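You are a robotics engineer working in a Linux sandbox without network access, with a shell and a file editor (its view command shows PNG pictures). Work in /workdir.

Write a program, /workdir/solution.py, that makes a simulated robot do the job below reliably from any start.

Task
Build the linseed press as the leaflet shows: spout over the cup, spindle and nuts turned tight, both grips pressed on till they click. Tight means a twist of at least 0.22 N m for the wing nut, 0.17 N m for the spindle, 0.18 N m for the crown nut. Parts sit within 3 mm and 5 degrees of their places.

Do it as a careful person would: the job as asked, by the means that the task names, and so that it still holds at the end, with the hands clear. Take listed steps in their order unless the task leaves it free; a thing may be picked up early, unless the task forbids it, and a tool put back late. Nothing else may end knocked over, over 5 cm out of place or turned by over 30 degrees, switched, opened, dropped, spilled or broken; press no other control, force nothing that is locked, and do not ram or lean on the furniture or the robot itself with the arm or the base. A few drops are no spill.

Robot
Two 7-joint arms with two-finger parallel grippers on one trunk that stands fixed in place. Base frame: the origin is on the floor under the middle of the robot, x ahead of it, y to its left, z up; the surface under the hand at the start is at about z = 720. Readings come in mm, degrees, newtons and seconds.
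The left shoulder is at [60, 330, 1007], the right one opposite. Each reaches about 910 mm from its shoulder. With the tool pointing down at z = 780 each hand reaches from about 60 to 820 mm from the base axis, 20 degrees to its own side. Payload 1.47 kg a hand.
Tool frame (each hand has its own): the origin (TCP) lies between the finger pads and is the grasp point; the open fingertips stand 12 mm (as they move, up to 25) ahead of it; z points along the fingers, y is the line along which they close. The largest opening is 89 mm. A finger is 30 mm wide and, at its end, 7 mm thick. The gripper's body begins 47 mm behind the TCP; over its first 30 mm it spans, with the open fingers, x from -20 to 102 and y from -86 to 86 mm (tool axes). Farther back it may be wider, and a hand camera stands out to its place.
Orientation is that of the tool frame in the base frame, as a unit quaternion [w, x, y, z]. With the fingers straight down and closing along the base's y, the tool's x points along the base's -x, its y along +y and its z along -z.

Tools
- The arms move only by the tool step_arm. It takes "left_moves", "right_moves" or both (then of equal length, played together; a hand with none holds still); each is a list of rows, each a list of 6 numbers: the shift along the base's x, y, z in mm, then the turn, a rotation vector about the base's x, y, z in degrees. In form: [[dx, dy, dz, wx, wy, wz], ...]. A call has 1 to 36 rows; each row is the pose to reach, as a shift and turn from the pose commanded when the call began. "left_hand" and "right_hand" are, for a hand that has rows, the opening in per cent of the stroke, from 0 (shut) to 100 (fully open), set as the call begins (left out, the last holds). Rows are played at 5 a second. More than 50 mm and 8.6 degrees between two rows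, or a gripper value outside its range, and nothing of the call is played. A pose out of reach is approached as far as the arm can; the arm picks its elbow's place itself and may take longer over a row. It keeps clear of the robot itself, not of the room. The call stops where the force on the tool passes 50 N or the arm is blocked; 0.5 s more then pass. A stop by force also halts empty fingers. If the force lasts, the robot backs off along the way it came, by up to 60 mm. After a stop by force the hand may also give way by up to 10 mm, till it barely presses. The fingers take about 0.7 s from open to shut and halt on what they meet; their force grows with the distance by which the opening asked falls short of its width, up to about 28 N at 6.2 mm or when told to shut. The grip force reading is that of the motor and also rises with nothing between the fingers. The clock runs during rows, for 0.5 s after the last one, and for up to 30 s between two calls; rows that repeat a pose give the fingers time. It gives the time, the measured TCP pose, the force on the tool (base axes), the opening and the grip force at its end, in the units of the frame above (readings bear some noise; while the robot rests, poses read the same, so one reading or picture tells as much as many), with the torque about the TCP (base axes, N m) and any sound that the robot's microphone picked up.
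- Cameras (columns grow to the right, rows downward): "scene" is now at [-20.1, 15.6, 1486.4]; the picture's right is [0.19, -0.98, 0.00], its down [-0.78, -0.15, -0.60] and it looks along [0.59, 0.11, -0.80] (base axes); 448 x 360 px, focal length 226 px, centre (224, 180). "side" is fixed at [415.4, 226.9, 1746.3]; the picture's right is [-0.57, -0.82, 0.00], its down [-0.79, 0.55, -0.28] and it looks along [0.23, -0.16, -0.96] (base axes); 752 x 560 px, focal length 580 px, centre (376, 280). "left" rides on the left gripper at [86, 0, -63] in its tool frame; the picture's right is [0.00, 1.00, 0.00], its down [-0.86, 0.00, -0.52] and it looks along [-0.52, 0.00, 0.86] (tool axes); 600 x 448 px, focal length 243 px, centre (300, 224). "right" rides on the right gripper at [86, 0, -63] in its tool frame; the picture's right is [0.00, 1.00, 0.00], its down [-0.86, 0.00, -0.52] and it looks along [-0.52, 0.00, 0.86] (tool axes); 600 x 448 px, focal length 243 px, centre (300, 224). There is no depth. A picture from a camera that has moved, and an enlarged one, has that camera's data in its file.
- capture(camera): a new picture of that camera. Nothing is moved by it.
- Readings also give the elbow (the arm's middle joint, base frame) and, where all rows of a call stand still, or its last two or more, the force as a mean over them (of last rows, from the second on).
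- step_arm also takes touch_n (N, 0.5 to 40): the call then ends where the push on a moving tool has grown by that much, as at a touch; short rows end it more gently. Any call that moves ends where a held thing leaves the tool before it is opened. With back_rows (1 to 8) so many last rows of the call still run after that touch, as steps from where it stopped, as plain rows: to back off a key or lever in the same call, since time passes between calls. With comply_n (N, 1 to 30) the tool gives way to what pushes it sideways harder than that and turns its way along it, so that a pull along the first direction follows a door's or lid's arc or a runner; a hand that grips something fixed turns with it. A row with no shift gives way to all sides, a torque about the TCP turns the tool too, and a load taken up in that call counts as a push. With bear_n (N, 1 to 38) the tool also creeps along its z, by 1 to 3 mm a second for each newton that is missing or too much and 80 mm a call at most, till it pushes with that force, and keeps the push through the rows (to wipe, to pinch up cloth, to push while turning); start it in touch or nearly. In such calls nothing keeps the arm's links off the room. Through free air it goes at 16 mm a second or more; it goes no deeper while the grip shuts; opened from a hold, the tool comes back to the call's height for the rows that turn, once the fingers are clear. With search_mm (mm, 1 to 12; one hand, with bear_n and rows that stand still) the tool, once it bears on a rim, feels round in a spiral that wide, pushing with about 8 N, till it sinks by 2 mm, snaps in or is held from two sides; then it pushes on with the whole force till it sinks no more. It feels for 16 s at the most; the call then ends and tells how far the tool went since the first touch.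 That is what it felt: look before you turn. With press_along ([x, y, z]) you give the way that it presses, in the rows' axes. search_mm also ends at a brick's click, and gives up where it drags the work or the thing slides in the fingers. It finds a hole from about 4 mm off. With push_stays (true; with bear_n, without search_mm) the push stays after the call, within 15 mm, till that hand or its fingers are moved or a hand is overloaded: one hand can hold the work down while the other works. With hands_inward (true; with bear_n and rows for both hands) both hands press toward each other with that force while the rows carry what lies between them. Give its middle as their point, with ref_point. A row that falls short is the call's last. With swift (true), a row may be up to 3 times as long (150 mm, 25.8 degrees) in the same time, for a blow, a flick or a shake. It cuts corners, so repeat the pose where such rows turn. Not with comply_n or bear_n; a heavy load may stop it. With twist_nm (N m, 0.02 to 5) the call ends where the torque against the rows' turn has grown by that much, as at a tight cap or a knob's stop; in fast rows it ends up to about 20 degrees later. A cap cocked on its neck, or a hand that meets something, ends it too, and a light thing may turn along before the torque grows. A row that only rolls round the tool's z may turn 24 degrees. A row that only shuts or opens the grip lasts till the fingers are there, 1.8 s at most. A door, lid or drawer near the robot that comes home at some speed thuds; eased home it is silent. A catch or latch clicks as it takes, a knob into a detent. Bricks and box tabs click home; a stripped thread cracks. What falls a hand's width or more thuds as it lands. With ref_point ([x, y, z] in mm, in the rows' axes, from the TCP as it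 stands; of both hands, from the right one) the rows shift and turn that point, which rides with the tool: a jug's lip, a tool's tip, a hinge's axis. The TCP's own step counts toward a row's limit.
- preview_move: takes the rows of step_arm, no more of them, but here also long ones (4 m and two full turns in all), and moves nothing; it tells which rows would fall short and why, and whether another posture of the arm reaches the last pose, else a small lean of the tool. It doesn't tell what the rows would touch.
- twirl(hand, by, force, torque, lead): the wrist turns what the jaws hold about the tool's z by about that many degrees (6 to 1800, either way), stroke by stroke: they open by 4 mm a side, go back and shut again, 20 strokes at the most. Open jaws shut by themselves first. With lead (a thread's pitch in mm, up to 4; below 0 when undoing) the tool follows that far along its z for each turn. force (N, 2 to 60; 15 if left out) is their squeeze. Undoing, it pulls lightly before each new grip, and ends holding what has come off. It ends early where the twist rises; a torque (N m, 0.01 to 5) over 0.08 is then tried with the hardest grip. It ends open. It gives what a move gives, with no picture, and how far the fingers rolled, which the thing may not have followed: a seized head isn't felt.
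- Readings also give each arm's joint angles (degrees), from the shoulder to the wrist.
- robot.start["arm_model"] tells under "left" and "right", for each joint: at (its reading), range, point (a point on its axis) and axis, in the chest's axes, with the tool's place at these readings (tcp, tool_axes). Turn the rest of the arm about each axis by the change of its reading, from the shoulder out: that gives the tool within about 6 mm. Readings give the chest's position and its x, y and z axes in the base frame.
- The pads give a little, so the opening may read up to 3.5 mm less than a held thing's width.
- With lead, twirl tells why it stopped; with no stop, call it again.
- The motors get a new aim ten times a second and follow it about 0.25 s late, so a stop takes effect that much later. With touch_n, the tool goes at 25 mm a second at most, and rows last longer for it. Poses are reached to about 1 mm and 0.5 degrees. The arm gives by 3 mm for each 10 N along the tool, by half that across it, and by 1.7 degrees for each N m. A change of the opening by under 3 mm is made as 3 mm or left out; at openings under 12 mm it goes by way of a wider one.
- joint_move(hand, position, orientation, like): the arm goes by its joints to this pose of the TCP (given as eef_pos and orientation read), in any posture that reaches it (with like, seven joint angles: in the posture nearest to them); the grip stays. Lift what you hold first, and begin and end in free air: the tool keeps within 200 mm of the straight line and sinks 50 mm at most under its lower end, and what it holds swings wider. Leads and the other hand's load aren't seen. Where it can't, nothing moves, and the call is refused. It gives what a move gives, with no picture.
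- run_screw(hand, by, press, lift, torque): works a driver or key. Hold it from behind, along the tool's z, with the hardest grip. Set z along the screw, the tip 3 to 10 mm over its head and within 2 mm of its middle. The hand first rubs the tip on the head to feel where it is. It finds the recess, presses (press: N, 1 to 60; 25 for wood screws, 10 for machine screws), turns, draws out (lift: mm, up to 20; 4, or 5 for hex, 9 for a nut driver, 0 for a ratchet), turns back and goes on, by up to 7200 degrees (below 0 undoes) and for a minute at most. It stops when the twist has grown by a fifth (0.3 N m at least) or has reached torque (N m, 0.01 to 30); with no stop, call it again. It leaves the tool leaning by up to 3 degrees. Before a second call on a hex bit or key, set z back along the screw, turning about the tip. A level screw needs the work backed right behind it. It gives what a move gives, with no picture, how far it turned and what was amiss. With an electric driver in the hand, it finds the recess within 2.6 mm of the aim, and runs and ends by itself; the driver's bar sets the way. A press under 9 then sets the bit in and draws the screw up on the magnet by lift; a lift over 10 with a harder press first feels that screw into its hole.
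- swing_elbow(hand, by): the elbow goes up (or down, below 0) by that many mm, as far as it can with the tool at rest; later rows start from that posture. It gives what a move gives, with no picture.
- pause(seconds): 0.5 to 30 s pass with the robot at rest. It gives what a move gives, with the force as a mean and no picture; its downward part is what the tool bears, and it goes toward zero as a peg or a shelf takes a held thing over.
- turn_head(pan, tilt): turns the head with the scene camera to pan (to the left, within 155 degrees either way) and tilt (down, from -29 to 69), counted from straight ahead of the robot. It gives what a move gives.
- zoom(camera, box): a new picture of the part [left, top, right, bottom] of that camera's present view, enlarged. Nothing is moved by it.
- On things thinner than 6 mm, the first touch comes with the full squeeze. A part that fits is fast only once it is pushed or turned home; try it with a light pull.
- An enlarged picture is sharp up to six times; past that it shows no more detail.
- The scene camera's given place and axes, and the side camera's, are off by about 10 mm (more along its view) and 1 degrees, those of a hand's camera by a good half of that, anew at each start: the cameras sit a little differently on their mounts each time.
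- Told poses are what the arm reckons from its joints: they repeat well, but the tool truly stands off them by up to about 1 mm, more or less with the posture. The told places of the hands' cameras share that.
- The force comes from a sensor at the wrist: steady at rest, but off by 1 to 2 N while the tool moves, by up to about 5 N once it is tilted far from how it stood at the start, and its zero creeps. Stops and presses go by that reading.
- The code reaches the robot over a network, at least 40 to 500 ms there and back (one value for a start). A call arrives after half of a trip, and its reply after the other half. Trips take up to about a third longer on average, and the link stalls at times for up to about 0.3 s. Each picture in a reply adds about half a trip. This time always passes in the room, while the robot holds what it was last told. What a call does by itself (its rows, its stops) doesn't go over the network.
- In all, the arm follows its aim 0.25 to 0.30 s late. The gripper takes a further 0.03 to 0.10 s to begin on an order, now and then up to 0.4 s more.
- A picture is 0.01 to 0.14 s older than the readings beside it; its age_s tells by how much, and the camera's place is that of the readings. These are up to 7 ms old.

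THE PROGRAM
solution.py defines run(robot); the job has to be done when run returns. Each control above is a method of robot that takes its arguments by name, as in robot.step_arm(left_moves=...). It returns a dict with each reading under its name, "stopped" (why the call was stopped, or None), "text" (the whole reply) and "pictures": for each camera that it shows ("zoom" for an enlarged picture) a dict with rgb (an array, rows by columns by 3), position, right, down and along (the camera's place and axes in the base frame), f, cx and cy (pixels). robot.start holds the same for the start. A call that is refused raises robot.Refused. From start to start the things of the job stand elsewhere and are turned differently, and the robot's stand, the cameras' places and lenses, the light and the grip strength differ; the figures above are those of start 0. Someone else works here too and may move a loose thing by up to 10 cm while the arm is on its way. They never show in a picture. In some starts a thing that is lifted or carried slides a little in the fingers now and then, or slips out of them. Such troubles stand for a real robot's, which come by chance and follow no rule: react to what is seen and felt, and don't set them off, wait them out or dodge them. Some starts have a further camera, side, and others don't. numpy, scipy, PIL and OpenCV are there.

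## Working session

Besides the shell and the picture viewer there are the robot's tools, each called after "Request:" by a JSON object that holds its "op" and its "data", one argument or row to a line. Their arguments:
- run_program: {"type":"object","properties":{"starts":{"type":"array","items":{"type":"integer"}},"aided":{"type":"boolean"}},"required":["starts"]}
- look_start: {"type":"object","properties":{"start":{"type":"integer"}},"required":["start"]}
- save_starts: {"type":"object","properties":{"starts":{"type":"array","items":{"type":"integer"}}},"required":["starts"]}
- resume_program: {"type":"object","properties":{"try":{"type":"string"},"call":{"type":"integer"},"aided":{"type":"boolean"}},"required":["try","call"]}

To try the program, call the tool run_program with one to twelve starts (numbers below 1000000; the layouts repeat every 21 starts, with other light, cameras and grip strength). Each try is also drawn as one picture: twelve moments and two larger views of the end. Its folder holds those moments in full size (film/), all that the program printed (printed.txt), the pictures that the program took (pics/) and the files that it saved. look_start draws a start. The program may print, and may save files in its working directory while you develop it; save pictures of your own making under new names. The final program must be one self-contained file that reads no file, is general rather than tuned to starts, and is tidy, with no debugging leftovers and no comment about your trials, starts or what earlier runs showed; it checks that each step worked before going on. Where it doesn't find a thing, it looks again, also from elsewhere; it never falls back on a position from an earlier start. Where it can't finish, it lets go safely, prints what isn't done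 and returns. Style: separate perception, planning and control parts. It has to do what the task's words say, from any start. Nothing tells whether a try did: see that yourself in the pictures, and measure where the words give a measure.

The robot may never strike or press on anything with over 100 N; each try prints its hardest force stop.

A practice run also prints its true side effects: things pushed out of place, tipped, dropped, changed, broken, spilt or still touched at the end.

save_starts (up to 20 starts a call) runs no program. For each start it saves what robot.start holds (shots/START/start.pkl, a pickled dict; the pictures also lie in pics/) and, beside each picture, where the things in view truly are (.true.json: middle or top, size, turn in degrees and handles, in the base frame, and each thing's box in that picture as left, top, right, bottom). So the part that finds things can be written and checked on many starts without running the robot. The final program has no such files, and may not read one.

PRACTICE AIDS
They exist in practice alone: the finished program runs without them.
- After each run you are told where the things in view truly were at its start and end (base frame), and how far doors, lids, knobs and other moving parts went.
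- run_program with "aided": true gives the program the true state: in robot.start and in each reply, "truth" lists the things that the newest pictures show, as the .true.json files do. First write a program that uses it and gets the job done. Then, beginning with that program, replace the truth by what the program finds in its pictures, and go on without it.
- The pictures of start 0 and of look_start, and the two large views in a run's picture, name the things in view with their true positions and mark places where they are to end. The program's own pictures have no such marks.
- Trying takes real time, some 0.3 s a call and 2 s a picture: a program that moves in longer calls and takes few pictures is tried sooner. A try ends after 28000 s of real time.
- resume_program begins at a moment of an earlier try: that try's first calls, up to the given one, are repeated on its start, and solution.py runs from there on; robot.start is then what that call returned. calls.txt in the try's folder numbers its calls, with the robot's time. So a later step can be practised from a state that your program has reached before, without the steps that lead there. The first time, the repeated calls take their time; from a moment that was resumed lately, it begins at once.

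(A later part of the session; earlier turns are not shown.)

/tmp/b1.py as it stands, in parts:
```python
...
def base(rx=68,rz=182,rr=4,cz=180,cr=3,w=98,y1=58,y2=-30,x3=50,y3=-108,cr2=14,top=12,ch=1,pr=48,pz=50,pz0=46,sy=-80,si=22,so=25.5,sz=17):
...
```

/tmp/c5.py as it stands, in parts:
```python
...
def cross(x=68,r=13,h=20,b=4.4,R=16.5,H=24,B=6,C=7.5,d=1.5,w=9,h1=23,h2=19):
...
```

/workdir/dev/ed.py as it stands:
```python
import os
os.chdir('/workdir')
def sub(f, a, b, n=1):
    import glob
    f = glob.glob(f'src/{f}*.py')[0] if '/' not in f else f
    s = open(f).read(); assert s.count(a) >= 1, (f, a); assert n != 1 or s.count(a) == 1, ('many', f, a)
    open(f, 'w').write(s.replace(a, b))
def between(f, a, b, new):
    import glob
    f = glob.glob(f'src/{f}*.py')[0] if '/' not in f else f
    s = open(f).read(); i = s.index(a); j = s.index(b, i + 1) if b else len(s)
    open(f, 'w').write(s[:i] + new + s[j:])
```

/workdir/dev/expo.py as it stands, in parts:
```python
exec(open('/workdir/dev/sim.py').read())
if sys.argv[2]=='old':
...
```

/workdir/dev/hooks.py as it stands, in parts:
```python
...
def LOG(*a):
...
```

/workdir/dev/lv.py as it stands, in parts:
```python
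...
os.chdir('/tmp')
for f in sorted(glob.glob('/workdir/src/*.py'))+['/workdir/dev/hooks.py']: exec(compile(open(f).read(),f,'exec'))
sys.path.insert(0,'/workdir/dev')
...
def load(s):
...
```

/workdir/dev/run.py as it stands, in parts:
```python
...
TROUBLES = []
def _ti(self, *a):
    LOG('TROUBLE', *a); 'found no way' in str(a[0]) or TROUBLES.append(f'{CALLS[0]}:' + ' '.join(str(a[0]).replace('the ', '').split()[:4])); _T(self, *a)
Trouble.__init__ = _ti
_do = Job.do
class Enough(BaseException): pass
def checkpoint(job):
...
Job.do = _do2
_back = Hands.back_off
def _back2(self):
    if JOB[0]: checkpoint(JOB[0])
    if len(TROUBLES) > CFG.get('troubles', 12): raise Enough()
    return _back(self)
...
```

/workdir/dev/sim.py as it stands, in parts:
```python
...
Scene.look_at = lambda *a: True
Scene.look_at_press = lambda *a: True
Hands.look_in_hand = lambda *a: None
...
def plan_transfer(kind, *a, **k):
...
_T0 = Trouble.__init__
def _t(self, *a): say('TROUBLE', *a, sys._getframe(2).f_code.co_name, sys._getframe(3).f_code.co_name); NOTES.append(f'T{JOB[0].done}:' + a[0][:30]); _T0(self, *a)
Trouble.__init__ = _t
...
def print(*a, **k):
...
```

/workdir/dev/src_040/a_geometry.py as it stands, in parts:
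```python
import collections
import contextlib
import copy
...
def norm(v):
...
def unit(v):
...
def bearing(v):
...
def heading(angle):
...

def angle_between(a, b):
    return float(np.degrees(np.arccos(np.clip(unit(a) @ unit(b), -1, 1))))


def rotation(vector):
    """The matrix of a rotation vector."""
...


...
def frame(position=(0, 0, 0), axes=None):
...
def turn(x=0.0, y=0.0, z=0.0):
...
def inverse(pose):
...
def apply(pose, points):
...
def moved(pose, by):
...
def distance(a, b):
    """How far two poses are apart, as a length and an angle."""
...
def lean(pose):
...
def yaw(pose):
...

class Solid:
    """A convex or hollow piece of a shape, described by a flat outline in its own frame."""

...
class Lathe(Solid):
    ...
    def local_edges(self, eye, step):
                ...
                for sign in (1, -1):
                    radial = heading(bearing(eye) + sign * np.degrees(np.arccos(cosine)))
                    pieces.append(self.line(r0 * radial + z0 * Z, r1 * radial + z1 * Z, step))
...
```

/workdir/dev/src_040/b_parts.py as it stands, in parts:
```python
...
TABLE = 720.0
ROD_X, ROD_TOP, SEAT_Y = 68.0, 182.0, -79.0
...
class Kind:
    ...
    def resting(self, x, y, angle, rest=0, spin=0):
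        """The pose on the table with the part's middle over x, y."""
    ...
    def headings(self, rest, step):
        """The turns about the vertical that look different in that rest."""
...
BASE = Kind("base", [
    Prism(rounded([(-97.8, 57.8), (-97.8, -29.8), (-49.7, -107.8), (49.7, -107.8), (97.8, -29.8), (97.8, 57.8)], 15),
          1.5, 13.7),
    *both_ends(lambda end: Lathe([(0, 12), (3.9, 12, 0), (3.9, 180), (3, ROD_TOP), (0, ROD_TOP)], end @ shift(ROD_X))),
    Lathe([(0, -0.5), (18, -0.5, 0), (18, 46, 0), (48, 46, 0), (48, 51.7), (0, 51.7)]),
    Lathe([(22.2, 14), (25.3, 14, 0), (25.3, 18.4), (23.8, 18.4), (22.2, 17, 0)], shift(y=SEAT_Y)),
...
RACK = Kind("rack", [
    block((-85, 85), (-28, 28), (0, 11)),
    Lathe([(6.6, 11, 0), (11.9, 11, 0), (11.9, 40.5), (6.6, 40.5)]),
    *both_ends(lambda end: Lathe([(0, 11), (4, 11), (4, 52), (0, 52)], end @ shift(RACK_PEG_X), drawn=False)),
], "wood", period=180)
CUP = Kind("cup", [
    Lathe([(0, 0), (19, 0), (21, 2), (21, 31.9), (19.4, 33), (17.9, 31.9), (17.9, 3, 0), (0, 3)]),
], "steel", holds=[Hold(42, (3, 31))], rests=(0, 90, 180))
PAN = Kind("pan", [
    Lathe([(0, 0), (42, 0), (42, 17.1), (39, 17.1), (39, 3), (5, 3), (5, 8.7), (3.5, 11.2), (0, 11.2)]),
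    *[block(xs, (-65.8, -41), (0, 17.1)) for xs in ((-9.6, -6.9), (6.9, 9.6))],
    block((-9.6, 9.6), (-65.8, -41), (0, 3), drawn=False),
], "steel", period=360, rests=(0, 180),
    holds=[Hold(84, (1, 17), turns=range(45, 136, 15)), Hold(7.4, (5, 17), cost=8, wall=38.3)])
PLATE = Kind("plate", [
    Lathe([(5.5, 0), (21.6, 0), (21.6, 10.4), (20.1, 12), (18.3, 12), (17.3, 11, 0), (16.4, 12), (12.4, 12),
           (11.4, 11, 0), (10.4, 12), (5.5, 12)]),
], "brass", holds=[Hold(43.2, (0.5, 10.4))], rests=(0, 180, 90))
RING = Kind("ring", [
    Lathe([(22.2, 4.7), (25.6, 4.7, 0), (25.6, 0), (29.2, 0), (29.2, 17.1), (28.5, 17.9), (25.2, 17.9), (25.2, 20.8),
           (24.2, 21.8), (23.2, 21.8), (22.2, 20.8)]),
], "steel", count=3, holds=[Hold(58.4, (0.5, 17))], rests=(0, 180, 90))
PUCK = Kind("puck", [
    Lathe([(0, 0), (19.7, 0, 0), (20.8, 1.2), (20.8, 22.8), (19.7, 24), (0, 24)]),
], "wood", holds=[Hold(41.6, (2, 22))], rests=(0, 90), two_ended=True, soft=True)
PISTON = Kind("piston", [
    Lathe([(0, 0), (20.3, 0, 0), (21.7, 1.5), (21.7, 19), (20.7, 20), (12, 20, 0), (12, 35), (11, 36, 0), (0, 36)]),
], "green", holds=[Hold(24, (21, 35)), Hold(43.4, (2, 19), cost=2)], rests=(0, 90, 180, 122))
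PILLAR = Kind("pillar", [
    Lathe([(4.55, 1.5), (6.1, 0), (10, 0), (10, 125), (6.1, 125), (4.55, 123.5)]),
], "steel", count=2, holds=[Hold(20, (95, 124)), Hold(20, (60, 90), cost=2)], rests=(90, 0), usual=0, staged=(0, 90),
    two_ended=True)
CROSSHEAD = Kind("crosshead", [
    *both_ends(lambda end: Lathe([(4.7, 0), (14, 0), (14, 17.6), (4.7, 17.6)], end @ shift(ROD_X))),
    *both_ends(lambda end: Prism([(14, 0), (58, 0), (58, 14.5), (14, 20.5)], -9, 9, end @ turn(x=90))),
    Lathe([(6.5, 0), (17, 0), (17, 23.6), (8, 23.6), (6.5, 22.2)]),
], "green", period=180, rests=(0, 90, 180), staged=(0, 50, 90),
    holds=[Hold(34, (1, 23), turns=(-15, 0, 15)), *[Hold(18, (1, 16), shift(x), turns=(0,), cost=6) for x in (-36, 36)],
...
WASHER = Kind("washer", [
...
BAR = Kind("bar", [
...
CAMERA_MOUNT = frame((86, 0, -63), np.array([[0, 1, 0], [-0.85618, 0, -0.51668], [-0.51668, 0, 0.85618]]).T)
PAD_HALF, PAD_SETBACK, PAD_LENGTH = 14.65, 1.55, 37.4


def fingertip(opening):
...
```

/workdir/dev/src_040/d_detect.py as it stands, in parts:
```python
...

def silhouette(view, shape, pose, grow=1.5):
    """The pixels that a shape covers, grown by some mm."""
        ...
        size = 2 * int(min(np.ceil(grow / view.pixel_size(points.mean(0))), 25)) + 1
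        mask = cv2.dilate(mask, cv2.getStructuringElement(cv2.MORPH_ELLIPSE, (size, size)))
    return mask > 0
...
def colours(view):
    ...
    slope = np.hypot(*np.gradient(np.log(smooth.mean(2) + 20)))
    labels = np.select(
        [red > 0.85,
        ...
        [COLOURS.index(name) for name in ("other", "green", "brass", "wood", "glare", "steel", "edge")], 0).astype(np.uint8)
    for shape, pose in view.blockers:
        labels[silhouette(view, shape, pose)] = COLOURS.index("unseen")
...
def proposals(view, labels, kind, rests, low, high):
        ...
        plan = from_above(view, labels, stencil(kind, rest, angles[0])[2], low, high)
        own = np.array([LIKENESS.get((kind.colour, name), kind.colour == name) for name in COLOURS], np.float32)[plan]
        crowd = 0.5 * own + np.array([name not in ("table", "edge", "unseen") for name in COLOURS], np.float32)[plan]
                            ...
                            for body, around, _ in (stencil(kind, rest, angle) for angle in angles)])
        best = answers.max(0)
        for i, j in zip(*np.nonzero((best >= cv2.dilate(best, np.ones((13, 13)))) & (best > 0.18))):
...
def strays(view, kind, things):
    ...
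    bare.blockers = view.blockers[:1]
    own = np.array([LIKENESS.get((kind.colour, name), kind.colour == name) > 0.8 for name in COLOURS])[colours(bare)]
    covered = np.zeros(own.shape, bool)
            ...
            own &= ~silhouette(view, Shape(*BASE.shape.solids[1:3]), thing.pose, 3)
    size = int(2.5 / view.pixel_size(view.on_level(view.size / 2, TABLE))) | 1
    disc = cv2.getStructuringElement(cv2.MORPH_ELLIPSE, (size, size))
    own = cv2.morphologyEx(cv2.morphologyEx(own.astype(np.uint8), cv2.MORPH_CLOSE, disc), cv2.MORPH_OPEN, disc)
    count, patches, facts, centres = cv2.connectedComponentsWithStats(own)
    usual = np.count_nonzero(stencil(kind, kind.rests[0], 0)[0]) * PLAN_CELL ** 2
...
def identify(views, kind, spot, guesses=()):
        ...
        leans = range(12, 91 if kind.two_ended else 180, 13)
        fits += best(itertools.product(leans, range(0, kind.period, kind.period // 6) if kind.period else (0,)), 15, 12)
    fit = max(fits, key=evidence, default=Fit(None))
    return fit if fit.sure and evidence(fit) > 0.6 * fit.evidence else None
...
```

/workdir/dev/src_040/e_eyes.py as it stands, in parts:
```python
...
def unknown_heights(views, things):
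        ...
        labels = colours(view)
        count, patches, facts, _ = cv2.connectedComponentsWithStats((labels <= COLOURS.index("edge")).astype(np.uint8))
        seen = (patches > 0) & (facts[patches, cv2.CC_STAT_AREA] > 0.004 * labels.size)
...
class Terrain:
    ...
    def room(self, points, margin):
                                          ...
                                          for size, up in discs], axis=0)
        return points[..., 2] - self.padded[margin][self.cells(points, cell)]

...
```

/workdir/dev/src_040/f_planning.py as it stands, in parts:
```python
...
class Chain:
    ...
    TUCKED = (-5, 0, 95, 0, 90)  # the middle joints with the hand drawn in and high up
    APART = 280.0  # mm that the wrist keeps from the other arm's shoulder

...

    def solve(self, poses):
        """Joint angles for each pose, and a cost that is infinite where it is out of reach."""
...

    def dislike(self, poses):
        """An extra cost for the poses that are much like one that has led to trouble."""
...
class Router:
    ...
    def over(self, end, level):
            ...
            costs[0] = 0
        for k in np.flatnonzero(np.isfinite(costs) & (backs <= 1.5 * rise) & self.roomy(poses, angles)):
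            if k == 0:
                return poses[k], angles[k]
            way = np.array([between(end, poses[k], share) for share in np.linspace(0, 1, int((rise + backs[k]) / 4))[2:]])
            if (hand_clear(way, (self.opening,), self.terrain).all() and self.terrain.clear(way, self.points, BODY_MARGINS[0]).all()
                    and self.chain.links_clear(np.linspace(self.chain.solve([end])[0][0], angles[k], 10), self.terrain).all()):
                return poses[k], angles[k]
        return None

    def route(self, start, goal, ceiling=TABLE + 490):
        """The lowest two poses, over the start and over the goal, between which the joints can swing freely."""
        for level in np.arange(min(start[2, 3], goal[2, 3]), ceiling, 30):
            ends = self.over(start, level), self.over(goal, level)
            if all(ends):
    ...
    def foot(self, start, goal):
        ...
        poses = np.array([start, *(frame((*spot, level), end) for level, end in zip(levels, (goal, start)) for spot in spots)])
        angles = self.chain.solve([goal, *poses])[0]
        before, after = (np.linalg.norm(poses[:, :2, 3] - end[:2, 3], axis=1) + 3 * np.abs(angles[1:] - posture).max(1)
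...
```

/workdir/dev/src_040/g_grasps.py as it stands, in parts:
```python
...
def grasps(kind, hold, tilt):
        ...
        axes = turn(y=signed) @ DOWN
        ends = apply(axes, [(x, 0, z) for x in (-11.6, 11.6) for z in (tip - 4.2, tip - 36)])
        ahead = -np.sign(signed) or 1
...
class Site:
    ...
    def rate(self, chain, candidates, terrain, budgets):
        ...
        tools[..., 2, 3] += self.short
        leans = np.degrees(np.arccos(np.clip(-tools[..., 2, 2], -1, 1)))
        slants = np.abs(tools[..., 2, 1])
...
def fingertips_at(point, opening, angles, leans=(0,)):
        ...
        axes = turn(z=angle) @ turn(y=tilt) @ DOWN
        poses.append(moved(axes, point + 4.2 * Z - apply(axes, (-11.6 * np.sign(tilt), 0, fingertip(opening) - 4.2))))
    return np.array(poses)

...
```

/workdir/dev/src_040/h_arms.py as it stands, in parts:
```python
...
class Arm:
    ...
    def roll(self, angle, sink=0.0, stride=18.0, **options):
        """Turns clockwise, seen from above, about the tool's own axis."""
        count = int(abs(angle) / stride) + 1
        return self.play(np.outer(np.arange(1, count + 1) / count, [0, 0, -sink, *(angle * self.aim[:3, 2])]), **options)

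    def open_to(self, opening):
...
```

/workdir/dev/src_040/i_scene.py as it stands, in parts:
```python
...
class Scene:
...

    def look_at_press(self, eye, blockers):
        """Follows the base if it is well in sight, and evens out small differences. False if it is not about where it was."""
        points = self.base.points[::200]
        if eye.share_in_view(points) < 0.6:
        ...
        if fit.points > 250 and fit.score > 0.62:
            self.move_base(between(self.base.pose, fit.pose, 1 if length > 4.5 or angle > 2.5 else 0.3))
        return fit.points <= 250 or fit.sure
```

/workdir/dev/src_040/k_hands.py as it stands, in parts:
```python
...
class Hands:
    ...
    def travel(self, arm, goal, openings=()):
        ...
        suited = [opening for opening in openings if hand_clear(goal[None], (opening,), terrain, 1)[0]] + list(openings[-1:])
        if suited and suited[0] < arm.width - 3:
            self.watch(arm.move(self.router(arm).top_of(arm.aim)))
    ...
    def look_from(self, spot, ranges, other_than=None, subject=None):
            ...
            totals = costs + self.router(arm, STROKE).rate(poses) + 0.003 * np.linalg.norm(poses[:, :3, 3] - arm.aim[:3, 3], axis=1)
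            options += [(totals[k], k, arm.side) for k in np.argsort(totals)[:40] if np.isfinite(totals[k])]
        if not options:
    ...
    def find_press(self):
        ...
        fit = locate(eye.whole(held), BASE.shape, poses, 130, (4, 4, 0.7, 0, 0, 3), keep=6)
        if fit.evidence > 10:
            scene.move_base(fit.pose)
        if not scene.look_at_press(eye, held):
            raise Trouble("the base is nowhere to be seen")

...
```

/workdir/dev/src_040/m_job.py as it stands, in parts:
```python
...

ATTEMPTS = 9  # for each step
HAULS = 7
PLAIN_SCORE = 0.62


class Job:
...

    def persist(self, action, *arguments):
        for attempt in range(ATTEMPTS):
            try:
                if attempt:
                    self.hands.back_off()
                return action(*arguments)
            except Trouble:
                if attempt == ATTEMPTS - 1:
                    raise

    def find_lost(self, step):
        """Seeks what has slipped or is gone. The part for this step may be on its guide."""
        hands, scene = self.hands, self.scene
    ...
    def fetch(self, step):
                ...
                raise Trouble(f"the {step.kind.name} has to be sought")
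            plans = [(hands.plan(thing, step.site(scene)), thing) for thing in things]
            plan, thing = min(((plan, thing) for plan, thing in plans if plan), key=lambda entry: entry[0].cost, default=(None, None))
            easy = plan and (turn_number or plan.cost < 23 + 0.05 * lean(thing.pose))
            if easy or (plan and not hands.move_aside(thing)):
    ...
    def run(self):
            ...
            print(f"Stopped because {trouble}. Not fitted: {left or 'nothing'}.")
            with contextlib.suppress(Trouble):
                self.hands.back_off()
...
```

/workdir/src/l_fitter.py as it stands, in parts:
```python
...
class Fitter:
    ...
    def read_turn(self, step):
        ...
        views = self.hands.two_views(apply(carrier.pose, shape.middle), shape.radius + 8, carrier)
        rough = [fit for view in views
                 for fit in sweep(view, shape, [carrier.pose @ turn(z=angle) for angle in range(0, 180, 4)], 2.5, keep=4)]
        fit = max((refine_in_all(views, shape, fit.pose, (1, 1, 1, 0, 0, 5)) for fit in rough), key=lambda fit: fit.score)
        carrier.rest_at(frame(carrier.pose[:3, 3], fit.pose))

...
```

```bash
cd /workdir; cat > /tmp/e2.py <<'E'
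exec(open('/workdir/dev/ed.py').read())
sub('k_', '''        if fit.evidence > 10:
            scene.move_base(fit.pose)
        if not scene.look_at_press(eye, held):
''', '''        elsewhere = fit.evidence > 10 and max(distance(fit.pose, base.pose)) > 7
        if elsewhere:
            scene.move_base(fit.pose)
        if not scene.look_at_press(eye, held, trust=1 if elsewhere else 0.5):
''')
sub('i_', '''    def look_at_press(self, eye, blockers):
        """Follows the base if it is well in sight, and evens out small differences. False if it is not about where it was."""
''', '''    def look_at_press(self, eye, blockers, trust=0.3):
        """Follows the base if it is well in sight. False if it is not about where it was.

        Of a small difference, only the trusted share is taken over.
        """
''')
sub('i_', '1 if length > 4.5 or angle > 2.5 else 0.3))', '1 if length > 4.5 or angle > 2.5 else trust))')
sub('dev/sim.py', 'Scene.look_at_press = lambda *a: True', 'Scene.look_at_press = lambda *a, **k: True')
E
python3 /tmp/e2.py; awk 'length > 120 {print FILENAME":"FNR": "$0}' src/*.py | sed 's#src/##' | cut -c1-175; python3 - <<'E'
import re,glob,ast,collections
s=''.join(open(f).read() for f in sorted(glob.glob('/workdir/src/*.py')))
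t=ast.parse(s); names=set()
for n in ast.walk(t):
    if isinstance(n,(ast.FunctionDef,ast.ClassDef)): names.add(n.name)
    if isinstance(n,ast.Name) and isinstance(n.ctx,ast.Store): names.add(n.id)
    if isinstance(n,ast.Attribute) and isinstance(n.ctx,ast.Store): names.add(n.attr)
    if isinstance(n,ast.arg): names.add(n.arg)
c=collections.Counter(re.findall(r'\w+',s))
print('once:',[n for n in names if c[n]==1])
for f in ast.walk(t):
    if isinstance(f,ast.FunctionDef):
        st={n.id for n in ast.walk(f) if isinstance(n,ast.Name) and isinstance(n.ctx,ast.Store)}|{a.arg for a in f.args.args}
        ld={n.id for n in ast.walk(f) if isinstance(n,ast.Name) and isinstance(n.ctx,ast.Load)}
        u=st-ld-{'_','self'}
        if u: print(f.name,u)
loads={n.attr for n in ast.walk(t) if isinstance(n,ast.Attribute) and isinstance(n.ctx,ast.Load)}
print('attrs',{n.attr for n in ast.walk(t) if isinstance(n,ast.Attribute) and isinstance(n.ctx,ast.Store)}-loads)
E
```

```text
b_parts.py:140: SPINDLE_BODY = Lathe([(0, 0), (3, 0), (4.8, 3.1, 0), (4.8, 23, 0), (5.85, 23), (5.85, 53, 0), (12.8, 53, 0), (13.8, 54.1),
b_parts.py:165: KINDS = [BASE, RACK, CROSSHEAD, BAR, PISTON, PLATE, CROWN, WING_NUT, PUCK, GRIP, PAN, RING, CUP, WASHER, SPINDLE, PILLAR]
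d_detect.py:70:         [COLOURS.index(name) for name in ("other", "green", "brass", "wood", "glare", "steel", "edge")], 0).astype(np.uint8)
d_detect.py:78:     camera = np.array([[view.focal, 0, view.centre[0]], [0, view.focal, view.centre[1]], [0, 0, 1]]) @ view.camera[:3, :3].T
d_detect.py:106:         answers = np.array([cv2.filter2D(own, -1, body, borderType=cv2.BORDER_CONSTANT) - cv2.filter2D(crowd, -1, around)
d_detect.py:180:             middle, level = apply(fit.pose, kind.shape.middle), apply(frame(poses[0][:3, 3], fit.pose), kind.shape.middle)[2]
d_detect.py:261:             poses = [moved(kind.resting(*spot[:2], angle, rest, spin), level * Z) for angle in kind.headings(rest, step)]
d_detect.py:292:     between_pads = [(other, doubt) for other, doubt in nearby + farther if abs((inverse(tool) @ other.pose - in_hand)[1, 3]) < 2]
e_eyes.py:65:                 ends = itertools.product((-22, 22), side * width / 2 + np.array([-22, 22]), fingertip(width) + np.array([-34, 8]))
e_eyes.py:66:                 shots.append((View(self.enlarged(self.box_round(list(ends))), CAMERA_MOUNT), finger_shape(self.arm.width)))
e_eyes.py:123:             discs = [(2 * round(margin * across / cell) + 1, margin * up) for across, up in ((1, 0.5), (0.8, 0.85), (0.45, 1))]
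e_eyes.py:124:             self.padded[margin] = np.max([cv2.dilate(heights, cv2.getStructuringElement(cv2.MORPH_ELLIPSE, (size, size))) + up
f_planning.py:52:         aims, which = np.unique(np.round(np.column_stack([poses[:, :3, 3], 200 * poses[:, :3, 2]])), axis=0, return_inverse=True)
f_planning.py:62:             step = np.degrees(np.linalg.solve(slope @ slope.transpose(0, 2, 1) + 30 * np.eye(5), slope @ error[busy, :, None]))[..., 0]
f_planning.py:129:     fingers, knuckles = (np.vstack([*half, *[points * np.float32([1, -1, 1]) for points in half]]) for half in (fingers, knuckles))
f_planning.py:171:             way = np.array([between(end, poses[k], share) for share in np.linspace(0, 1, int((rise + backs[k]) / 4))[2:]])
f_planning.py:172:             if (hand_clear(way, (self.opening,), self.terrain).all() and self.terrain.clear(way, self.points, BODY_MARGINS[0]).all()
f_planning.py:173:                     and self.chain.links_clear(np.linspace(self.chain.solve([end])[0][0], angles[k], 10), self.terrain).all()):
f_planning.py:199:         if not (self.chain.allows(last) and np.all(poses[:, 2, 2] < -0.15) and self.chain.links_clear(angles, self.terrain).all()):
f_planning.py:208:         """Postures along a winding way, found by trying at random from both ends up to a tucked arm. None if there is none."""
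f_planning.py:214:                 posture = way[-1] + dice.random() * (dice.normal(size=7) * (4, 4, 0, 8, 10, 10, 20) + 0.15 * (tucked - way[-1]))
f_planning.py:232:         """A low stop beside the goal, so that a load rises late and far from the table's edge. None if there is none."""
f_planning.py:233:         spots = [goal[:2, 3] + reach * heading(angle)[:2] for reach in range(70, 260, 20) for angle in range(0, 360, 20)]
f_planning.py:235:         poses = np.array([start, *(frame((*spot, level), end) for level, end in zip(levels, (goal, start)) for spot in spots)])
f_planning.py:255:     axes[:, :3, 3] = spot - ways * np.repeat(ranges, len(axes) // len(ranges))[:, None] - axes[:, :3, :3] @ CAMERA_MOUNT[:3, 3]
g_grasps.py:46:             pose = moved(axes, (ahead * (beyond - 4.2 - (ahead * ends[:, 0]).max()), 0, lowest + 4.2 - ends[:, 2].min()))
g_grasps.py:89:         width, narrow, wide = candidates[0].width, candidates[0].opening(self.gaps[-1]), candidates[0].opening(self.gaps[0])
g_grasps.py:124:     leans = {hold: [np.unique(np.round([lean(pose @ hold.place) for pose in site.poses[::5]])) for site in (source, target)]
g_grasps.py:160:     """Bare spots in easy reach of both hands, and poses there that lean no more than the part does, or (righting) less."""
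g_grasps.py:224:     """A haul in which the fingers shut on a part and draw it nearer. Shutting turns a long part that lies askew to them."""
g_grasps.py:242:             if (skew or way.any()) and best_reach(pose[None], 0, plan.release_opening, others, chain, (way / 2, way, way + 40 * Z)):
h_arms.py:112:         return self.play(np.outer(np.arange(1, count + 1) / count, [0, 0, -sink, *(angle * self.aim[:3, 2])]), **options)
h_arms.py:131:         """Takes something soft of that width with a few newtons, closing in the smallest steps. Tells whether it is felt."""
i_scene.py:98:             found += [(8 * (0.65 - thing.score), np.append(thing.middle[:2], TABLE)) for thing in things if thing.score > 0.4]
j_steps.py:29:     def __init__(self, kind, guide, seat, entry, on=None, place=np.eye(4), short=0.0, thread=None, snaps=False, turned=None):
j_steps.py:70:     *[Step(WING_NUT, ROD, shift(z=162.6), ROD_TOP - 162.6, place=place, thread=WING_NUT_THREAD) for place in ROD_PLACES],
j_steps.py:88:                 if not plan_transfer(thing.kind, picking_site(thing, terrain), staging_site(thing, terrain), terrain, chains, 45):
j_steps.py:102:     uprights = np.vstack([fingertips_at(far + length * inward + (ROD_TOP + HOVER) * Z, 20, (bearing(inward),)) for length in lengths])
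j_steps.py:108:     terrain = Terrain(scene.unknown, [points[np.linalg.norm((points - near)[:, :2], axis=1) > 6], *(thing.points for thing in scene.loose)])
k_hands.py:97:         """Goes to a pose. There the fingers get the first of the openings that they have ample room for, or the last."""
k_hands.py:99:         suited = [opening for opening in openings if hand_clear(goal[None], (opening,), terrain, 1)[0]] + list(openings[-1:])
k_hands.py:169:         costs = 0.04 * np.degrees(np.arccos(np.clip(-ways[:, 2], -1, 1))) + 0.008 * np.linalg.norm(cameras - spot, axis=1)
k_hands.py:174:             totals = costs + self.router(arm, STROKE).rate(poses) + 0.003 * np.linalg.norm(poses[:, :3, 3] - arm.aim[:3, 3], axis=1)
k_hands.py:179:         near = [(shape, inverse(pose)) for shape, pose in self.scene.blockers(subject) if norm((pose[:3, 3] - spot)[:2]) < 200]
l_fitter.py:22:                  for fit in sweep(view, shape, [carrier.pose @ turn(z=angle) for angle in range(0, 180, 4)], 2.5, keep=4)]
l_fitter.py:23:         fit = max((refine_in_all(views, shape, fit.pose, (1, 1, 1, 0, 0, 5)) for fit in rough), key=lambda fit: fit.score)
l_fitter.py:124:         if step.thread and lean(held) > 176 and norm(held[:2, 3]) < 1.5 and load.grasp.width == step.kind.holds[0].width:
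l_fitter.py:165:             poses = fingertips_at(apply(thing.pose, (hold.span[0] + 1.5) * Z), hold.width, yaw(thing.pose) + np.array(hold.turns))
m_job.py:83:             plan, thing = min(((plan, thing) for plan, thing in plans if plan), key=lambda entry: entry[0].cost, default=(None, None))
once: ['__len__']
unknown_heights {'count'}
attrs set()
```

```bash
cd /workdir; cp -r src dev/src_042; cat > /tmp/e3.py <<'E'
exec(open('/workdir/dev/ed.py').read())
sub('a_', 'import collections\n', '''"""Builds the linseed press from its kit with two arms and their hand cameras.

Perception fits known shapes to the edges in pictures and keeps a map of the table. Planning picks grasps and
free ways. Control takes the leaflet's steps in order, checks each, and looks and tries again after any trouble.
"""

import collections
''')
sub('a_', '''def rotation(vector):''', '''def arccos(cosines):
    return np.degrees(np.arccos(np.clip(cosines, -1, 1)))


def angle_between(a, b):
    return float(arccos(unit(a) @ unit(b)))


def rotation(vector):''')
sub('a_', '''def angle_between(a, b):
    return float(np.degrees(np.arccos(np.clip(unit(a) @ unit(b), -1, 1))))


''', '')
sub('a_', 'sign * np.degrees(np.arccos(cosine))', 'sign * arccos(cosine)')
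sub('a_', '''class Solid:''', '''def disc(size):
    return cv2.getStructuringElement(cv2.MORPH_ELLIPSE, (size, size))


class Solid:''')
sub('b_', '''(5.85, 53, 0), (12.8, 53, 0), (13.8, 54.1),
                      (13.8, 66.1, 0), (12.8, 67.2), (2.9, 67.2, 0), (2.9, 90.2, 0), (2, 91.5), (0, 91.5)])''', '''(5.85, 53, 0), (12.8, 53, 0),
                      (13.8, 54.1), (13.8, 66.1, 0), (12.8, 67.2), (2.9, 67.2, 0), (2.9, 90.2, 0), (2, 91.5),
                      (0, 91.5)])''')
sub('b_', 'KINDS = [BASE, RACK, CROSSHEAD, BAR, PISTON, PLATE, CROWN, WING_NUT, PUCK, GRIP, PAN, RING, CUP, WASHER, SPINDLE, PILLAR]',
 '''# In the order in which they are sought: what is easily told apart comes first.
KINDS = [BASE, RACK, CROSSHEAD, BAR, PISTON, PLATE, CROWN, WING_NUT, PUCK, GRIP,
         PAN, RING, CUP, WASHER, SPINDLE, PILLAR]''')
# d_detect
sub('d_', 'cv2.dilate(mask, cv2.getStructuringElement(cv2.MORPH_ELLIPSE, (size, size)))', 'cv2.dilate(mask, disc(size))')
between('d_', '    labels = np.select(', '    for shape, pose in view.blockers:', '''    tests = {
        "other": red > 0.85,
        "green": (red + blue < -0.14) & (red < 0.11),
        "brass": (blue < -0.34) & (blue < -0.12 - 1.45 * red),
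        "wood": red > 0.31,
        "glare": (red - blue > 0.13) & (smooth[..., 0] > 235),
        "steel": red - blue > 0.13,
        "edge": slope > 0.025 + 3 * np.median(slope),
    }
    labels = np.select(list(tests.values()), [COLOURS.index(name) for name in tests], 0).astype(np.uint8)
''')
sub('d_', '''    camera = np.array([[view.focal, 0, view.centre[0]], [0, view.focal, view.centre[1]], [0, 0, 1]]) @ view.camera[:3, :3].T
    mapping = camera @ np.column_stack([cell * Y, cell * X, np.array([low[0], low[1], z]) - view.eye])
''', '''    lens = np.array([[view.focal, 0, view.centre[0]], [0, view.focal, view.centre[1]], [0, 0, 1]])
    plane = np.column_stack([cell * Y, cell * X, np.array([low[0], low[1], z]) - view.eye])
    mapping = lens @ view.camera[:3, :3].T @ plane
''')
sub('d_', '''def silhouette(view''', '''def likeness(kind):
    """For each label, how well it goes with a part of that kind."""
    return np.array([LIKENESS.get((kind.colour, name), kind.colour == name) for name in COLOURS], np.float32)


def silhouette(view''')
between('d_', '        own = np.array([LIKENESS.get((kind.colour, name), kind.colour == name) for name in COLOURS], np.float32)[plan]', '        best = answers.max(0)', '''        own = likeness(kind)[plan]
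        crowd = 0.5 * own + np.array([name not in ("table", "edge", "unseen") for name in COLOURS], np.float32)[plan]
        answers = np.array([
            cv2.filter2D(own, -1, body, borderType=cv2.BORDER_CONSTANT) - cv2.filter2D(crowd, -1, around)
            for body, around, _ in (stencil(kind, rest, angle) for angle in angles)])
''')
sub('d_', '''            middle, level = apply(fit.pose, kind.shape.middle), apply(frame(poses[0][:3, 3], fit.pose), kind.shape.middle)[2]
''', '''            middle = apply(fit.pose, kind.shape.middle)
            level = middle[2] + poses[0][2, 3] - fit.pose[2, 3]
''')
sub('d_', "own = np.array([LIKENESS.get((kind.colour, name), kind.colour == name) > 0.8 for name in COLOURS])[colours(bare)]", "own = likeness(kind)[colours(bare)] > 0.8")
sub('d_', '''    size = int(2.5 / view.pixel_size(view.on_level(view.size / 2, TABLE))) | 1
    disc = cv2.getStructuringElement(cv2.MORPH_ELLIPSE, (size, size))
    own = cv2.morphologyEx(cv2.morphologyEx(own.astype(np.uint8), cv2.MORPH_CLOSE, disc), cv2.MORPH_OPEN, disc)
''', '''    grain = disc(int(2.5 / view.pixel_size(view.on_level(view.size / 2, TABLE))) | 1)
    own = cv2.morphologyEx(cv2.morphologyEx(own.astype(np.uint8), cv2.MORPH_CLOSE, grain), cv2.MORPH_OPEN, grain)
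''')
sub('d_', '''            poses = [moved(kind.resting(*spot[:2], angle, rest, spin), level * Z) for angle in kind.headings(rest, step)]
''', '''            poses = [moved(kind.resting(*spot[:2], angle, rest, spin), level * Z)
                     for angle in kind.headings(rest, step)]
''')
sub('d_', '''        fits += best(itertools.product(leans, range(0, kind.period, kind.period // 6) if kind.period else (0,)), 15, 12)
''', '''        spins = range(0, kind.period, kind.period // 6) if kind.period else (0,)
        fits += best(itertools.product(leans, spins), 15, 12)
''')
sub('d_', '''    between_pads = [(other, doubt) for other, doubt in nearby + farther if abs((inverse(tool) @ other.pose - in_hand)[1, 3]) < 2]
''', '''    between_pads = [(other, doubt) for other, doubt in nearby + farther
                    if abs((inverse(tool) @ other.pose - in_hand)[1, 3]) < 2]
''')
# e_eyes
sub('e_', '''                ends = itertools.product((-22, 22), side * width / 2 + np.array([-22, 22]), fingertip(width) + np.array([-34, 8]))
                shots.append((View(self.enlarged(self.box_round(list(ends))), CAMERA_MOUNT), finger_shape(self.arm.width)))
''', '''                tip = np.array([0, side * width / 2, fingertip(width)])
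                box = self.box_round(tip + list(itertools.product((-22, 22), (-22, 22), (-34, 8))))
                shots.append((View(self.enlarged(box), CAMERA_MOUNT), finger_shape(self.arm.width)))
''')
sub('e_', 'count, patches, facts, _ = cv2.connectedComponentsWithStats((labels', '_, patches, facts, _ = cv2.connectedComponentsWithStats((labels')
between('e_', '            discs = [(2 * round', '        return points[..., 2] - self.padded', '''            self.padded[margin] = np.max([cv2.dilate(heights, disc(2 * round(margin * across / cell) + 1)) + margin * up
                                          for across, up in ((1, 0.5), (0.8, 0.85), (0.45, 1))], axis=0)
''')
# f_planning
between('f_', '    def solve(self, poses):', '    def dislike(', '''    def point_at(self, aims):
        """Angles, with no roll, that bring the TCP and the tool's z to aims, and by how much each is missed."""
        outward = aims[:, :3] - self.shoulder
        angles = np.tile([0.0, 0, 0, 90, 0, 80, 0], (len(aims), 1))
        angles[:, 0] = np.degrees(np.arctan2(outward[:, 1], outward[:, 0])) * self.axes[0, 2]
        error, busy = np.zeros((len(aims), 6)), np.arange(len(aims))
        for _ in range(30):
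            tools, points, axes = self.forward(angles[busy])
            error[busy] = aims[busy] - self.aims_of(tools)
            slope = np.concatenate([np.cross(axes, tools[:, None, :3, 3] - points),
                                    np.cross(axes, self.LEVER * tools[:, None, :3, 2])], axis=2)[:, self.FREE]
            damped = slope @ slope.transpose(0, 2, 1) + 30 * np.eye(len(self.FREE))
            step = np.degrees(np.linalg.solve(damped, slope @ error[busy, :, None]))[..., 0]
            largest = np.abs(step).max(1)
            angles[np.ix_(busy, self.FREE)] += step / np.maximum(largest / 18, 1)[:, None]
            angles[:, 3] = np.maximum(angles[:, 3], self.STRAIGHT)
            busy = busy[largest > 0.1]
            if not len(busy):
                break
        return angles, np.linalg.norm(error, axis=1)

    def aims_of(self, poses):
        return np.column_stack([poses[:, :3, 3], self.LEVER * poses[:, :3, 2]])

    def solve(self, poses):
        """Joint angles for each pose, and a cost that is infinite where it is out of reach."""
        poses = np.asarray(poses)
        aims, which = np.unique(np.round(self.aims_of(poses)), axis=0, return_inverse=True)
        angles, missed = self.point_at(aims)
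        angles, missed, tools, points, axes = (values[which] for values in (angles, missed, *self.forward(angles)))
        sine = np.einsum("na,na->n", np.cross(tools[:, :3, 0], poses[:, :3, 0]), axes[:, 6])
        angles[:, 6] = np.degrees(np.arctan2(sine, np.einsum("na,na->n", tools[:, :3, 0], poses[:, :3, 0])))
        spare = self.longest - np.linalg.norm(points[:, 5] - self.shoulder, axis=1)
        cost = (0.012 * np.abs(angles[:, 6]) + 0.02 * np.abs(angles[:, 4])
                + 0.15 * np.maximum(25 - spare, 0) + 0.15 * np.maximum(15 - np.abs(angles[:, 5]), 0))
        across = -poses[:, 1, 3] * np.sign(self.shoulder[1])
        apart = np.linalg.norm(points[:, 5:, :2] - self.shoulder[:2] * (1, -1), axis=2).min(1)
        good = self.allows(angles) & (missed < 2) & (spare > 6) & (across < 260) & (apart > self.APART)
        return angles, np.where(good, cost + self.dislike(poses), np.inf)

''')
sub('f_', '''    APART = 280.0''', '''    LEVER = 200.0  # mm, by which an error in the tool's direction is weighed against one in its place
    APART = 280.0''')
sub('f_', '''    fingers, knuckles = (np.vstack([*half, *[points * np.float32([1, -1, 1]) for points in half]]) for half in (fingers, knuckles))
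''', '''    fingers, knuckles = (np.vstack([*half, np.vstack(half) * np.float32([1, -1, 1])]) for half in (fingers, knuckles))
''')
between('f_', '        for k in np.flatnonzero(np.isfinite(costs) & (backs <= 1.5', '    def route(', '''        for k in np.flatnonzero(np.isfinite(costs) & (backs <= 1.5 * rise) & self.roomy(poses, angles)):
            if k == 0 or self.slope_is_free(end, poses[k], int((rise + backs[k]) / 4)):
                return poses[k], angles[k]
        return None

    def slope_is_free(self, low, high, count):
        """Whether the hand can go straight up a slope from a pose close to something."""
        way = np.array([between(low, high, share) for share in np.linspace(0, 1, count)[2:]])
        return (hand_clear(way, (self.opening,), self.terrain).all()
                and self.terrain.clear(way, self.points, BODY_MARGINS[0]).all()
                and self.chain.links_clear(np.linspace(*self.chain.solve([low, high])[0], 10), self.terrain).all())

''')
sub('f_', '''        if not (self.chain.allows(last) and np.all(poses[:, 2, 2] < -0.15) and self.chain.links_clear(angles, self.terrain).all()):
''', '''        if not (self.chain.allows(last) and np.all(poses[:, 2, 2] < -0.15)
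                and self.chain.links_clear(angles, self.terrain).all()):
''')
sub('f_', '"""Postures along a winding way, found by trying at random from both ends up to a tucked arm. None if there is none."""', '"""Postures along a winding way, found by trying at random from both ends up to a tucked arm, or None."""')
sub('f_', '''                posture = way[-1] + dice.random() * (dice.normal(size=7) * (4, 4, 0, 8, 10, 10, 20) + 0.15 * (tucked - way[-1]))
''', '''                share, stray = dice.random(), dice.normal(size=7) * (4, 4, 0, 8, 10, 10, 20)
                posture = way[-1] + share * (stray + 0.15 * (tucked - way[-1]))
''')
between('f_', '''        """A low stop beside the goal''', '        angles = self.chain.solve([goal, *poses])', '''        """A low stop beside the goal, so that a load rises late and far from the table's edge, or None."""
        poses = [start]
        for end in (goal, start):
            level = TABLE + 50 - apply(frame(axes=end), self.points)[:, 2].min()
            poses += [frame((*goal[:2, 3], level) + reach * heading(angle), end)
                      for reach in range(70, 260, 20) for angle in range(0, 360, 20)]
        poses = np.array(poses)
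''')
sub('f_', '''    axes[:, :3, 3] = spot - ways * np.repeat(ranges, len(axes) // len(ranges))[:, None] - axes[:, :3, :3] @ CAMERA_MOUNT[:3, 3]
''', '''    cameras = spot - ways * np.repeat(ranges, len(axes) // len(ranges))[:, None]
    axes[:, :3, 3] = cameras - axes[:, :3, :3] @ CAMERA_MOUNT[:3, 3]
''')
# g_grasps
sub('g_', '''            pose = moved(axes, (ahead * (beyond - 4.2 - (ahead * ends[:, 0]).max()), 0, lowest + 4.2 - ends[:, 2].min()))
''', '''            sideways = ahead * (beyond - TIP_RADIUS - (ahead * ends[:, 0]).max())
            pose = moved(axes, (sideways, 0, lowest + TIP_RADIUS - ends[:, 2].min()))
''')
sub('g_', 'for x in (-11.6, 11.6) for z in (tip - 4.2, tip - 36)])', 'for x in (-TIP_X, TIP_X) for z in (tip - TIP_RADIUS, tip - 36)])')
sub('g_', '''        poses.append(moved(axes, point + 4.2 * Z - apply(axes, (-11.6 * np.sign(tilt), 0, fingertip(opening) - 4.2))))
''', '''        corner = apply(axes, (-TIP_X * np.sign(tilt), 0, fingertip(opening) - TIP_RADIUS))
        poses.append(moved(axes, point + TIP_RADIUS * Z - corner))
''')
sub('b_', 'PAD_HALF, PAD_SETBACK, PAD_LENGTH = 14.65, 1.55, 37.4\n', 'PAD_HALF, PAD_SETBACK, PAD_LENGTH = 14.65, 1.55, 37.4\nTIP_X, TIP_RADIUS = 11.6, 4.2  # the middles and the radius of a fingertip\'s round corners\n')
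sub('g_', 'leans = np.degrees(np.arccos(np.clip(-tools[..., 2, 2], -1, 1)))', 'leans = arccos(-tools[..., 2, 2])')
sub('g_', '''        width, narrow, wide = candidates[0].width, candidates[0].opening(self.gaps[-1]), candidates[0].opening(self.gaps[0])
''', '''        width, (wide, narrow) = candidates[0].width, map(candidates[0].opening, self.gaps)
''')
sub('g_', '''    leans = {hold: [np.unique(np.round([lean(pose @ hold.place) for pose in site.poses[::5]])) for site in (source, target)]
             for hold in holds}
''', '''    leans = {hold: [np.unique(np.round([lean(pose @ hold.place) for pose in site.poses[::5]]))
                    for site in (source, target)] for hold in holds}
''')
sub('g_', '"""Bare spots in easy reach of both hands, and poses there that lean no more than the part does, or (righting) less."""', '"""Bare spots in easy reach of both hands, with poses that lean no more than the part does, or (righting) less."""')
sub('g_', '"""A haul in which the fingers shut on a part and draw it nearer. Shutting turns a long part that lies askew to them."""', '"""A haul in which the fingers shut on a part and draw it nearer. Shutting turns a long part that lies askew."""')
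sub('g_', '''            if (skew or way.any()) and best_reach(pose[None], 0, plan.release_opening, others, chain, (way / 2, way, way + 40 * Z)):
''', '''            stops = way / 2, way, way + 40 * Z
            if (skew or way.any()) and best_reach(pose[None], 0, plan.release_opening, others, chain, stops):
''')
# h_arms
sub('h_', '''        count = int(abs(angle) / stride) + 1
        return self.play(np.outer(np.arange(1, count + 1) / count, [0, 0, -sink, *(angle * self.aim[:3, 2])]), **options)
''', '''        count, way = int(abs(angle) / stride) + 1, [0, 0, -sink, *(angle * self.aim[:3, 2])]
        return self.play(np.outer(np.arange(1, count + 1) / count, way), **options)
''')
sub('h_', '"""Takes something soft of that width with a few newtons, closing in the smallest steps. Tells whether it is felt."""', '"""Takes something soft of that width with a few newtons, closing in small steps. Tells whether it is felt."""')
sub('i_', '''            found += [(8 * (0.65 - thing.score), np.append(thing.middle[:2], TABLE)) for thing in things if thing.score > 0.4]
''', '''            found += [(8 * (0.65 - thing.score), np.append(thing.middle[:2], TABLE))
                      for thing in things if thing.score > 0.4]
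''')
# j_steps
sub('j_', 'place=np.eye(4), short=0.0, thread=None, snaps=False, turned=None):', 'place=np.eye(4), short=0.0,\n                 thread=None, snaps=False, turned=None):')
sub('j_', 'thread=WING_NUT_THREAD) for place in ROD_PLACES],', 'thread=WING_NUT_THREAD)\n      for place in ROD_PLACES],')
sub('j_', '''                if not plan_transfer(thing.kind, picking_site(thing, terrain), staging_site(thing, terrain), terrain, chains, 45):
''', '''                sites = picking_site(thing, terrain), staging_site(thing, terrain)
                if not plan_transfer(thing.kind, *sites, terrain, chains, 45):
''')
sub('j_', '''    uprights = np.vstack([fingertips_at(far + length * inward + (ROD_TOP + HOVER) * Z, 20, (bearing(inward),)) for length in lengths])
''', '''    uprights = np.vstack([fingertips_at(far + length * inward + (ROD_TOP + HOVER) * Z, 20, (bearing(inward),))
                          for length in lengths])
''')
sub('j_', '''    terrain = Terrain(scene.unknown, [points[np.linalg.norm((points - near)[:, :2], axis=1) > 6], *(thing.points for thing in scene.loose)])
''', '''    beside_rod = points[np.linalg.norm((points - near)[:, :2], axis=1) > 6]
    terrain = Terrain(scene.unknown, [beside_rod, *(thing.points for thing in scene.loose)])
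''')
# k_hands
between('k_', '        """Goes to a pose. There the fingers', '        if suited and suited[0] < arm.width - 3', '''        """Goes to a pose, with the first of the openings that the fingers have ample room for there, or the last."""
        terrain = self.scene.terrain()
        suited = [opening for opening in openings
                  if opening == openings[-1] or hand_clear(goal[None], (opening,), terrain, 1)[0]]
''')
between('k_', '        costs = 0.04 * np.degrees(np.arccos', '            options += [(totals[k]', '''        costs = 0.04 * arccos(-ways[:, 2]) + 0.008 * np.linalg.norm(cameras - spot, axis=1)
        if other_than:
            costs += 0.3 * np.maximum(40 - arccos(ways @ unit(spot - other_than.eye)), 0)
        options = []
        for arm in [self.load.arm] if self.load else self.arms.values():
            lengths = np.linalg.norm(poses[:, :3, 3] - arm.aim[:3, 3], axis=1)
            totals = costs + self.router(arm, STROKE).rate(poses) + 0.003 * lengths
''')
sub('k_', '''in self.scene.blockers(subject) if norm((pose[:3, 3] - spot)[:2]) < 200]''', '''in self.scene.blockers(subject)
                if norm((pose[:3, 3] - spot)[:2]) < 200]''')
# l_fitter
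between('l_', '        rough = [fit for view in views', '        carrier.rest_at(frame(carrier.pose', '''        poses = [carrier.pose @ turn(z=angle) for angle in range(0, 180, 4)]
        fits = [refine_in_all(views, shape, rough.pose, (1, 1, 1, 0, 0, 5))
                for view in views for rough in sweep(view, shape, poses, 2.5, keep=4)]
        if not fits:
            raise Trouble(f"the {carrier.kind.name} is not clearly seen")
        fit = max(fits, key=lambda fit: fit.score)
''')
sub('l_', '''        if step.thread and lean(held) > 176 and norm(held[:2, 3]) < 1.5 and load.grasp.width == step.kind.holds[0].width:
''', '''        on_axis = lean(held) > 176 and norm(held[:2, 3]) < 1.5
        if step.thread and on_axis and load.grasp.width == step.kind.holds[0].width:
''')
sub('l_', '''            poses = fingertips_at(apply(thing.pose, (hold.span[0] + 1.5) * Z), hold.width, yaw(thing.pose) + np.array(hold.turns))
''', '''            foot = apply(thing.pose, (hold.span[0] + 1.5) * Z)
            poses = fingertips_at(foot, hold.width, yaw(thing.pose) + np.array(hold.turns))
''')
sub('m_', '''            plans = [(hands.plan(thing, step.site(scene)), thing) for thing in things]
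            plan, thing = min(((plan, thing) for plan, thing in plans if plan), key=lambda entry: entry[0].cost, default=(None, None))
''', '''            plans = [(hands.plan(thing, step.site(scene)), thing) for thing in things]
            plan, thing = min(plans, key=lambda entry: entry[0].cost if entry[0] else np.inf)
''')
# unexpected numerical failures
between('m_', '    def persist(', '    def find_lost(', '''    def persist(self, action, *arguments):
        """Does something, and after a setback backs off and does it anew."""
        for attempt in range(ATTEMPTS):
            try:
                if attempt:
                    self.hands.back_off()
                return action(*arguments)
            except SETBACKS as setback:
                if attempt == ATTEMPTS - 1:
                    raise Trouble(setback) from setback

''')
sub('m_', 'ATTEMPTS = 9  # for each step\nHAULS = 7\nPLAIN_SCORE = 0.62\n', '''ATTEMPTS = 9  # for each step
HAULS = 7  # for each step
PLAIN_SCORE = 0.62  # from here on a part is plain to see
SETBACKS = (Trouble, ValueError, IndexError, cv2.error)  # the last three come of pictures with nothing to fit to
''')
sub('m_', 'with contextlib.suppress(Trouble):', 'with contextlib.suppress(*SETBACKS):')
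sub('dev/hooks.py', "_back = Hands.back_off\ndef _back2(self):\n", "_back = Hands.back_off\ndef _back2(self):\n    if LASTEX(): TROUBLES.append('EXC'); LOG(LASTEX()); sys.last_note = None\n")
sub('dev/hooks.py', "class Enough(", '''def LASTEX(): return getattr(sys, 'last_note', None)
_persist = Job.persist
def _persist2(self, action, *a):
    def act(*a):
        try: return action(*a)
        except Trouble: raise
        except Exception: sys.last_note = traceback.format_exc(); raise
    return _persist(self, act, *a)
Job.persist = _persist2
class Enough(''')
sub('dev/hooks.py', "'found no way' in str(a[0]) or", "'found no way' in str(a[0]) or")
sub('dev/sim.py', "a[0][:30]", "str(a[0])[:30]")
E
python3 /tmp/e3.py; awk 'length > 120 {print FILENAME":"FNR": "$0}' src/*.py | sed 's#src/##' | cut -c1-175; ./mk final; python3 dev/cands.py 28,49; dev/simall 2,6,7 11,12,18
```

```text
start28 spindle 0.51 vs 0.53@599
start49 spindle 0.00 vs 0.48@432
2 34s [grip right lean 51 at [-22.0, -18.0, 20.0] way [-49.0, 10.0, -0.0], draw_near15:spindle]
6 38s [rake right lean 45 at [-31.0, 87.0, 20.0] way [-69.0, -41.0, -0.0], draw_near10:crosshead]
7 31s [detour1:2/0.0s, detour2:2/0.0s, move_aside15:spindle, move_aside19:grip]
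11 31s [rake right lean 30 at [-43.0, 17.0, 31.0] way [-78.0, -16.0, -0.0], draw_near1:pan, move_aside1:pan, grip right lean 60 at [-12.0, 3.0, 18.0] way [-0.0, -0.0, -0.0], draw_near14:wing nut, move_aside19:grip]
12 25s [grip right lean 0 at [-65.0, -31.0, 56.0] way [-48.0, -11.0, -0.0], move_aside19:grip]
18 26s [grip right lean 25 at [4.0, 0.0, 18.0] way [-0.0, -0.0, -0.0], draw_near0:spindle, move_aside1:spindle]Traceback (most recent call last):
  File "/tmp/e3.py", line 292, in <module>
    sub('dev/hooks.py', "_back = Hands.back_off\ndef _back2(self):\n", "_back = Hands.back_off\ndef _back2(self):\n    if LASTEX(): TROUBLES.append('EXC'); LOG(LASTEX()); sys.last_note = None\n")
    ~~~^^^^^^^^^^^^^^^^^^^^^^^^^^^^^^^^^^^^^^^^^^^^^^^^^^^^^^^^^^^^^^^^^^^^^^^^^^^^^^^^^^^^^^^^^^^^^^^^^^^^^^^^^^^^^^^^^^^^^^^^^^^^^^^^^^^^^^^^^^^^^^^^^^^^^^^^^^^^^^^^^^^^^^^^^^^^^^^^^^^^^^^^^^^^
  File "<string>", line 6, in sub
AssertionError: ('dev/hooks.py', '_back = Hands.back_off\ndef _back2(self):\n')
```

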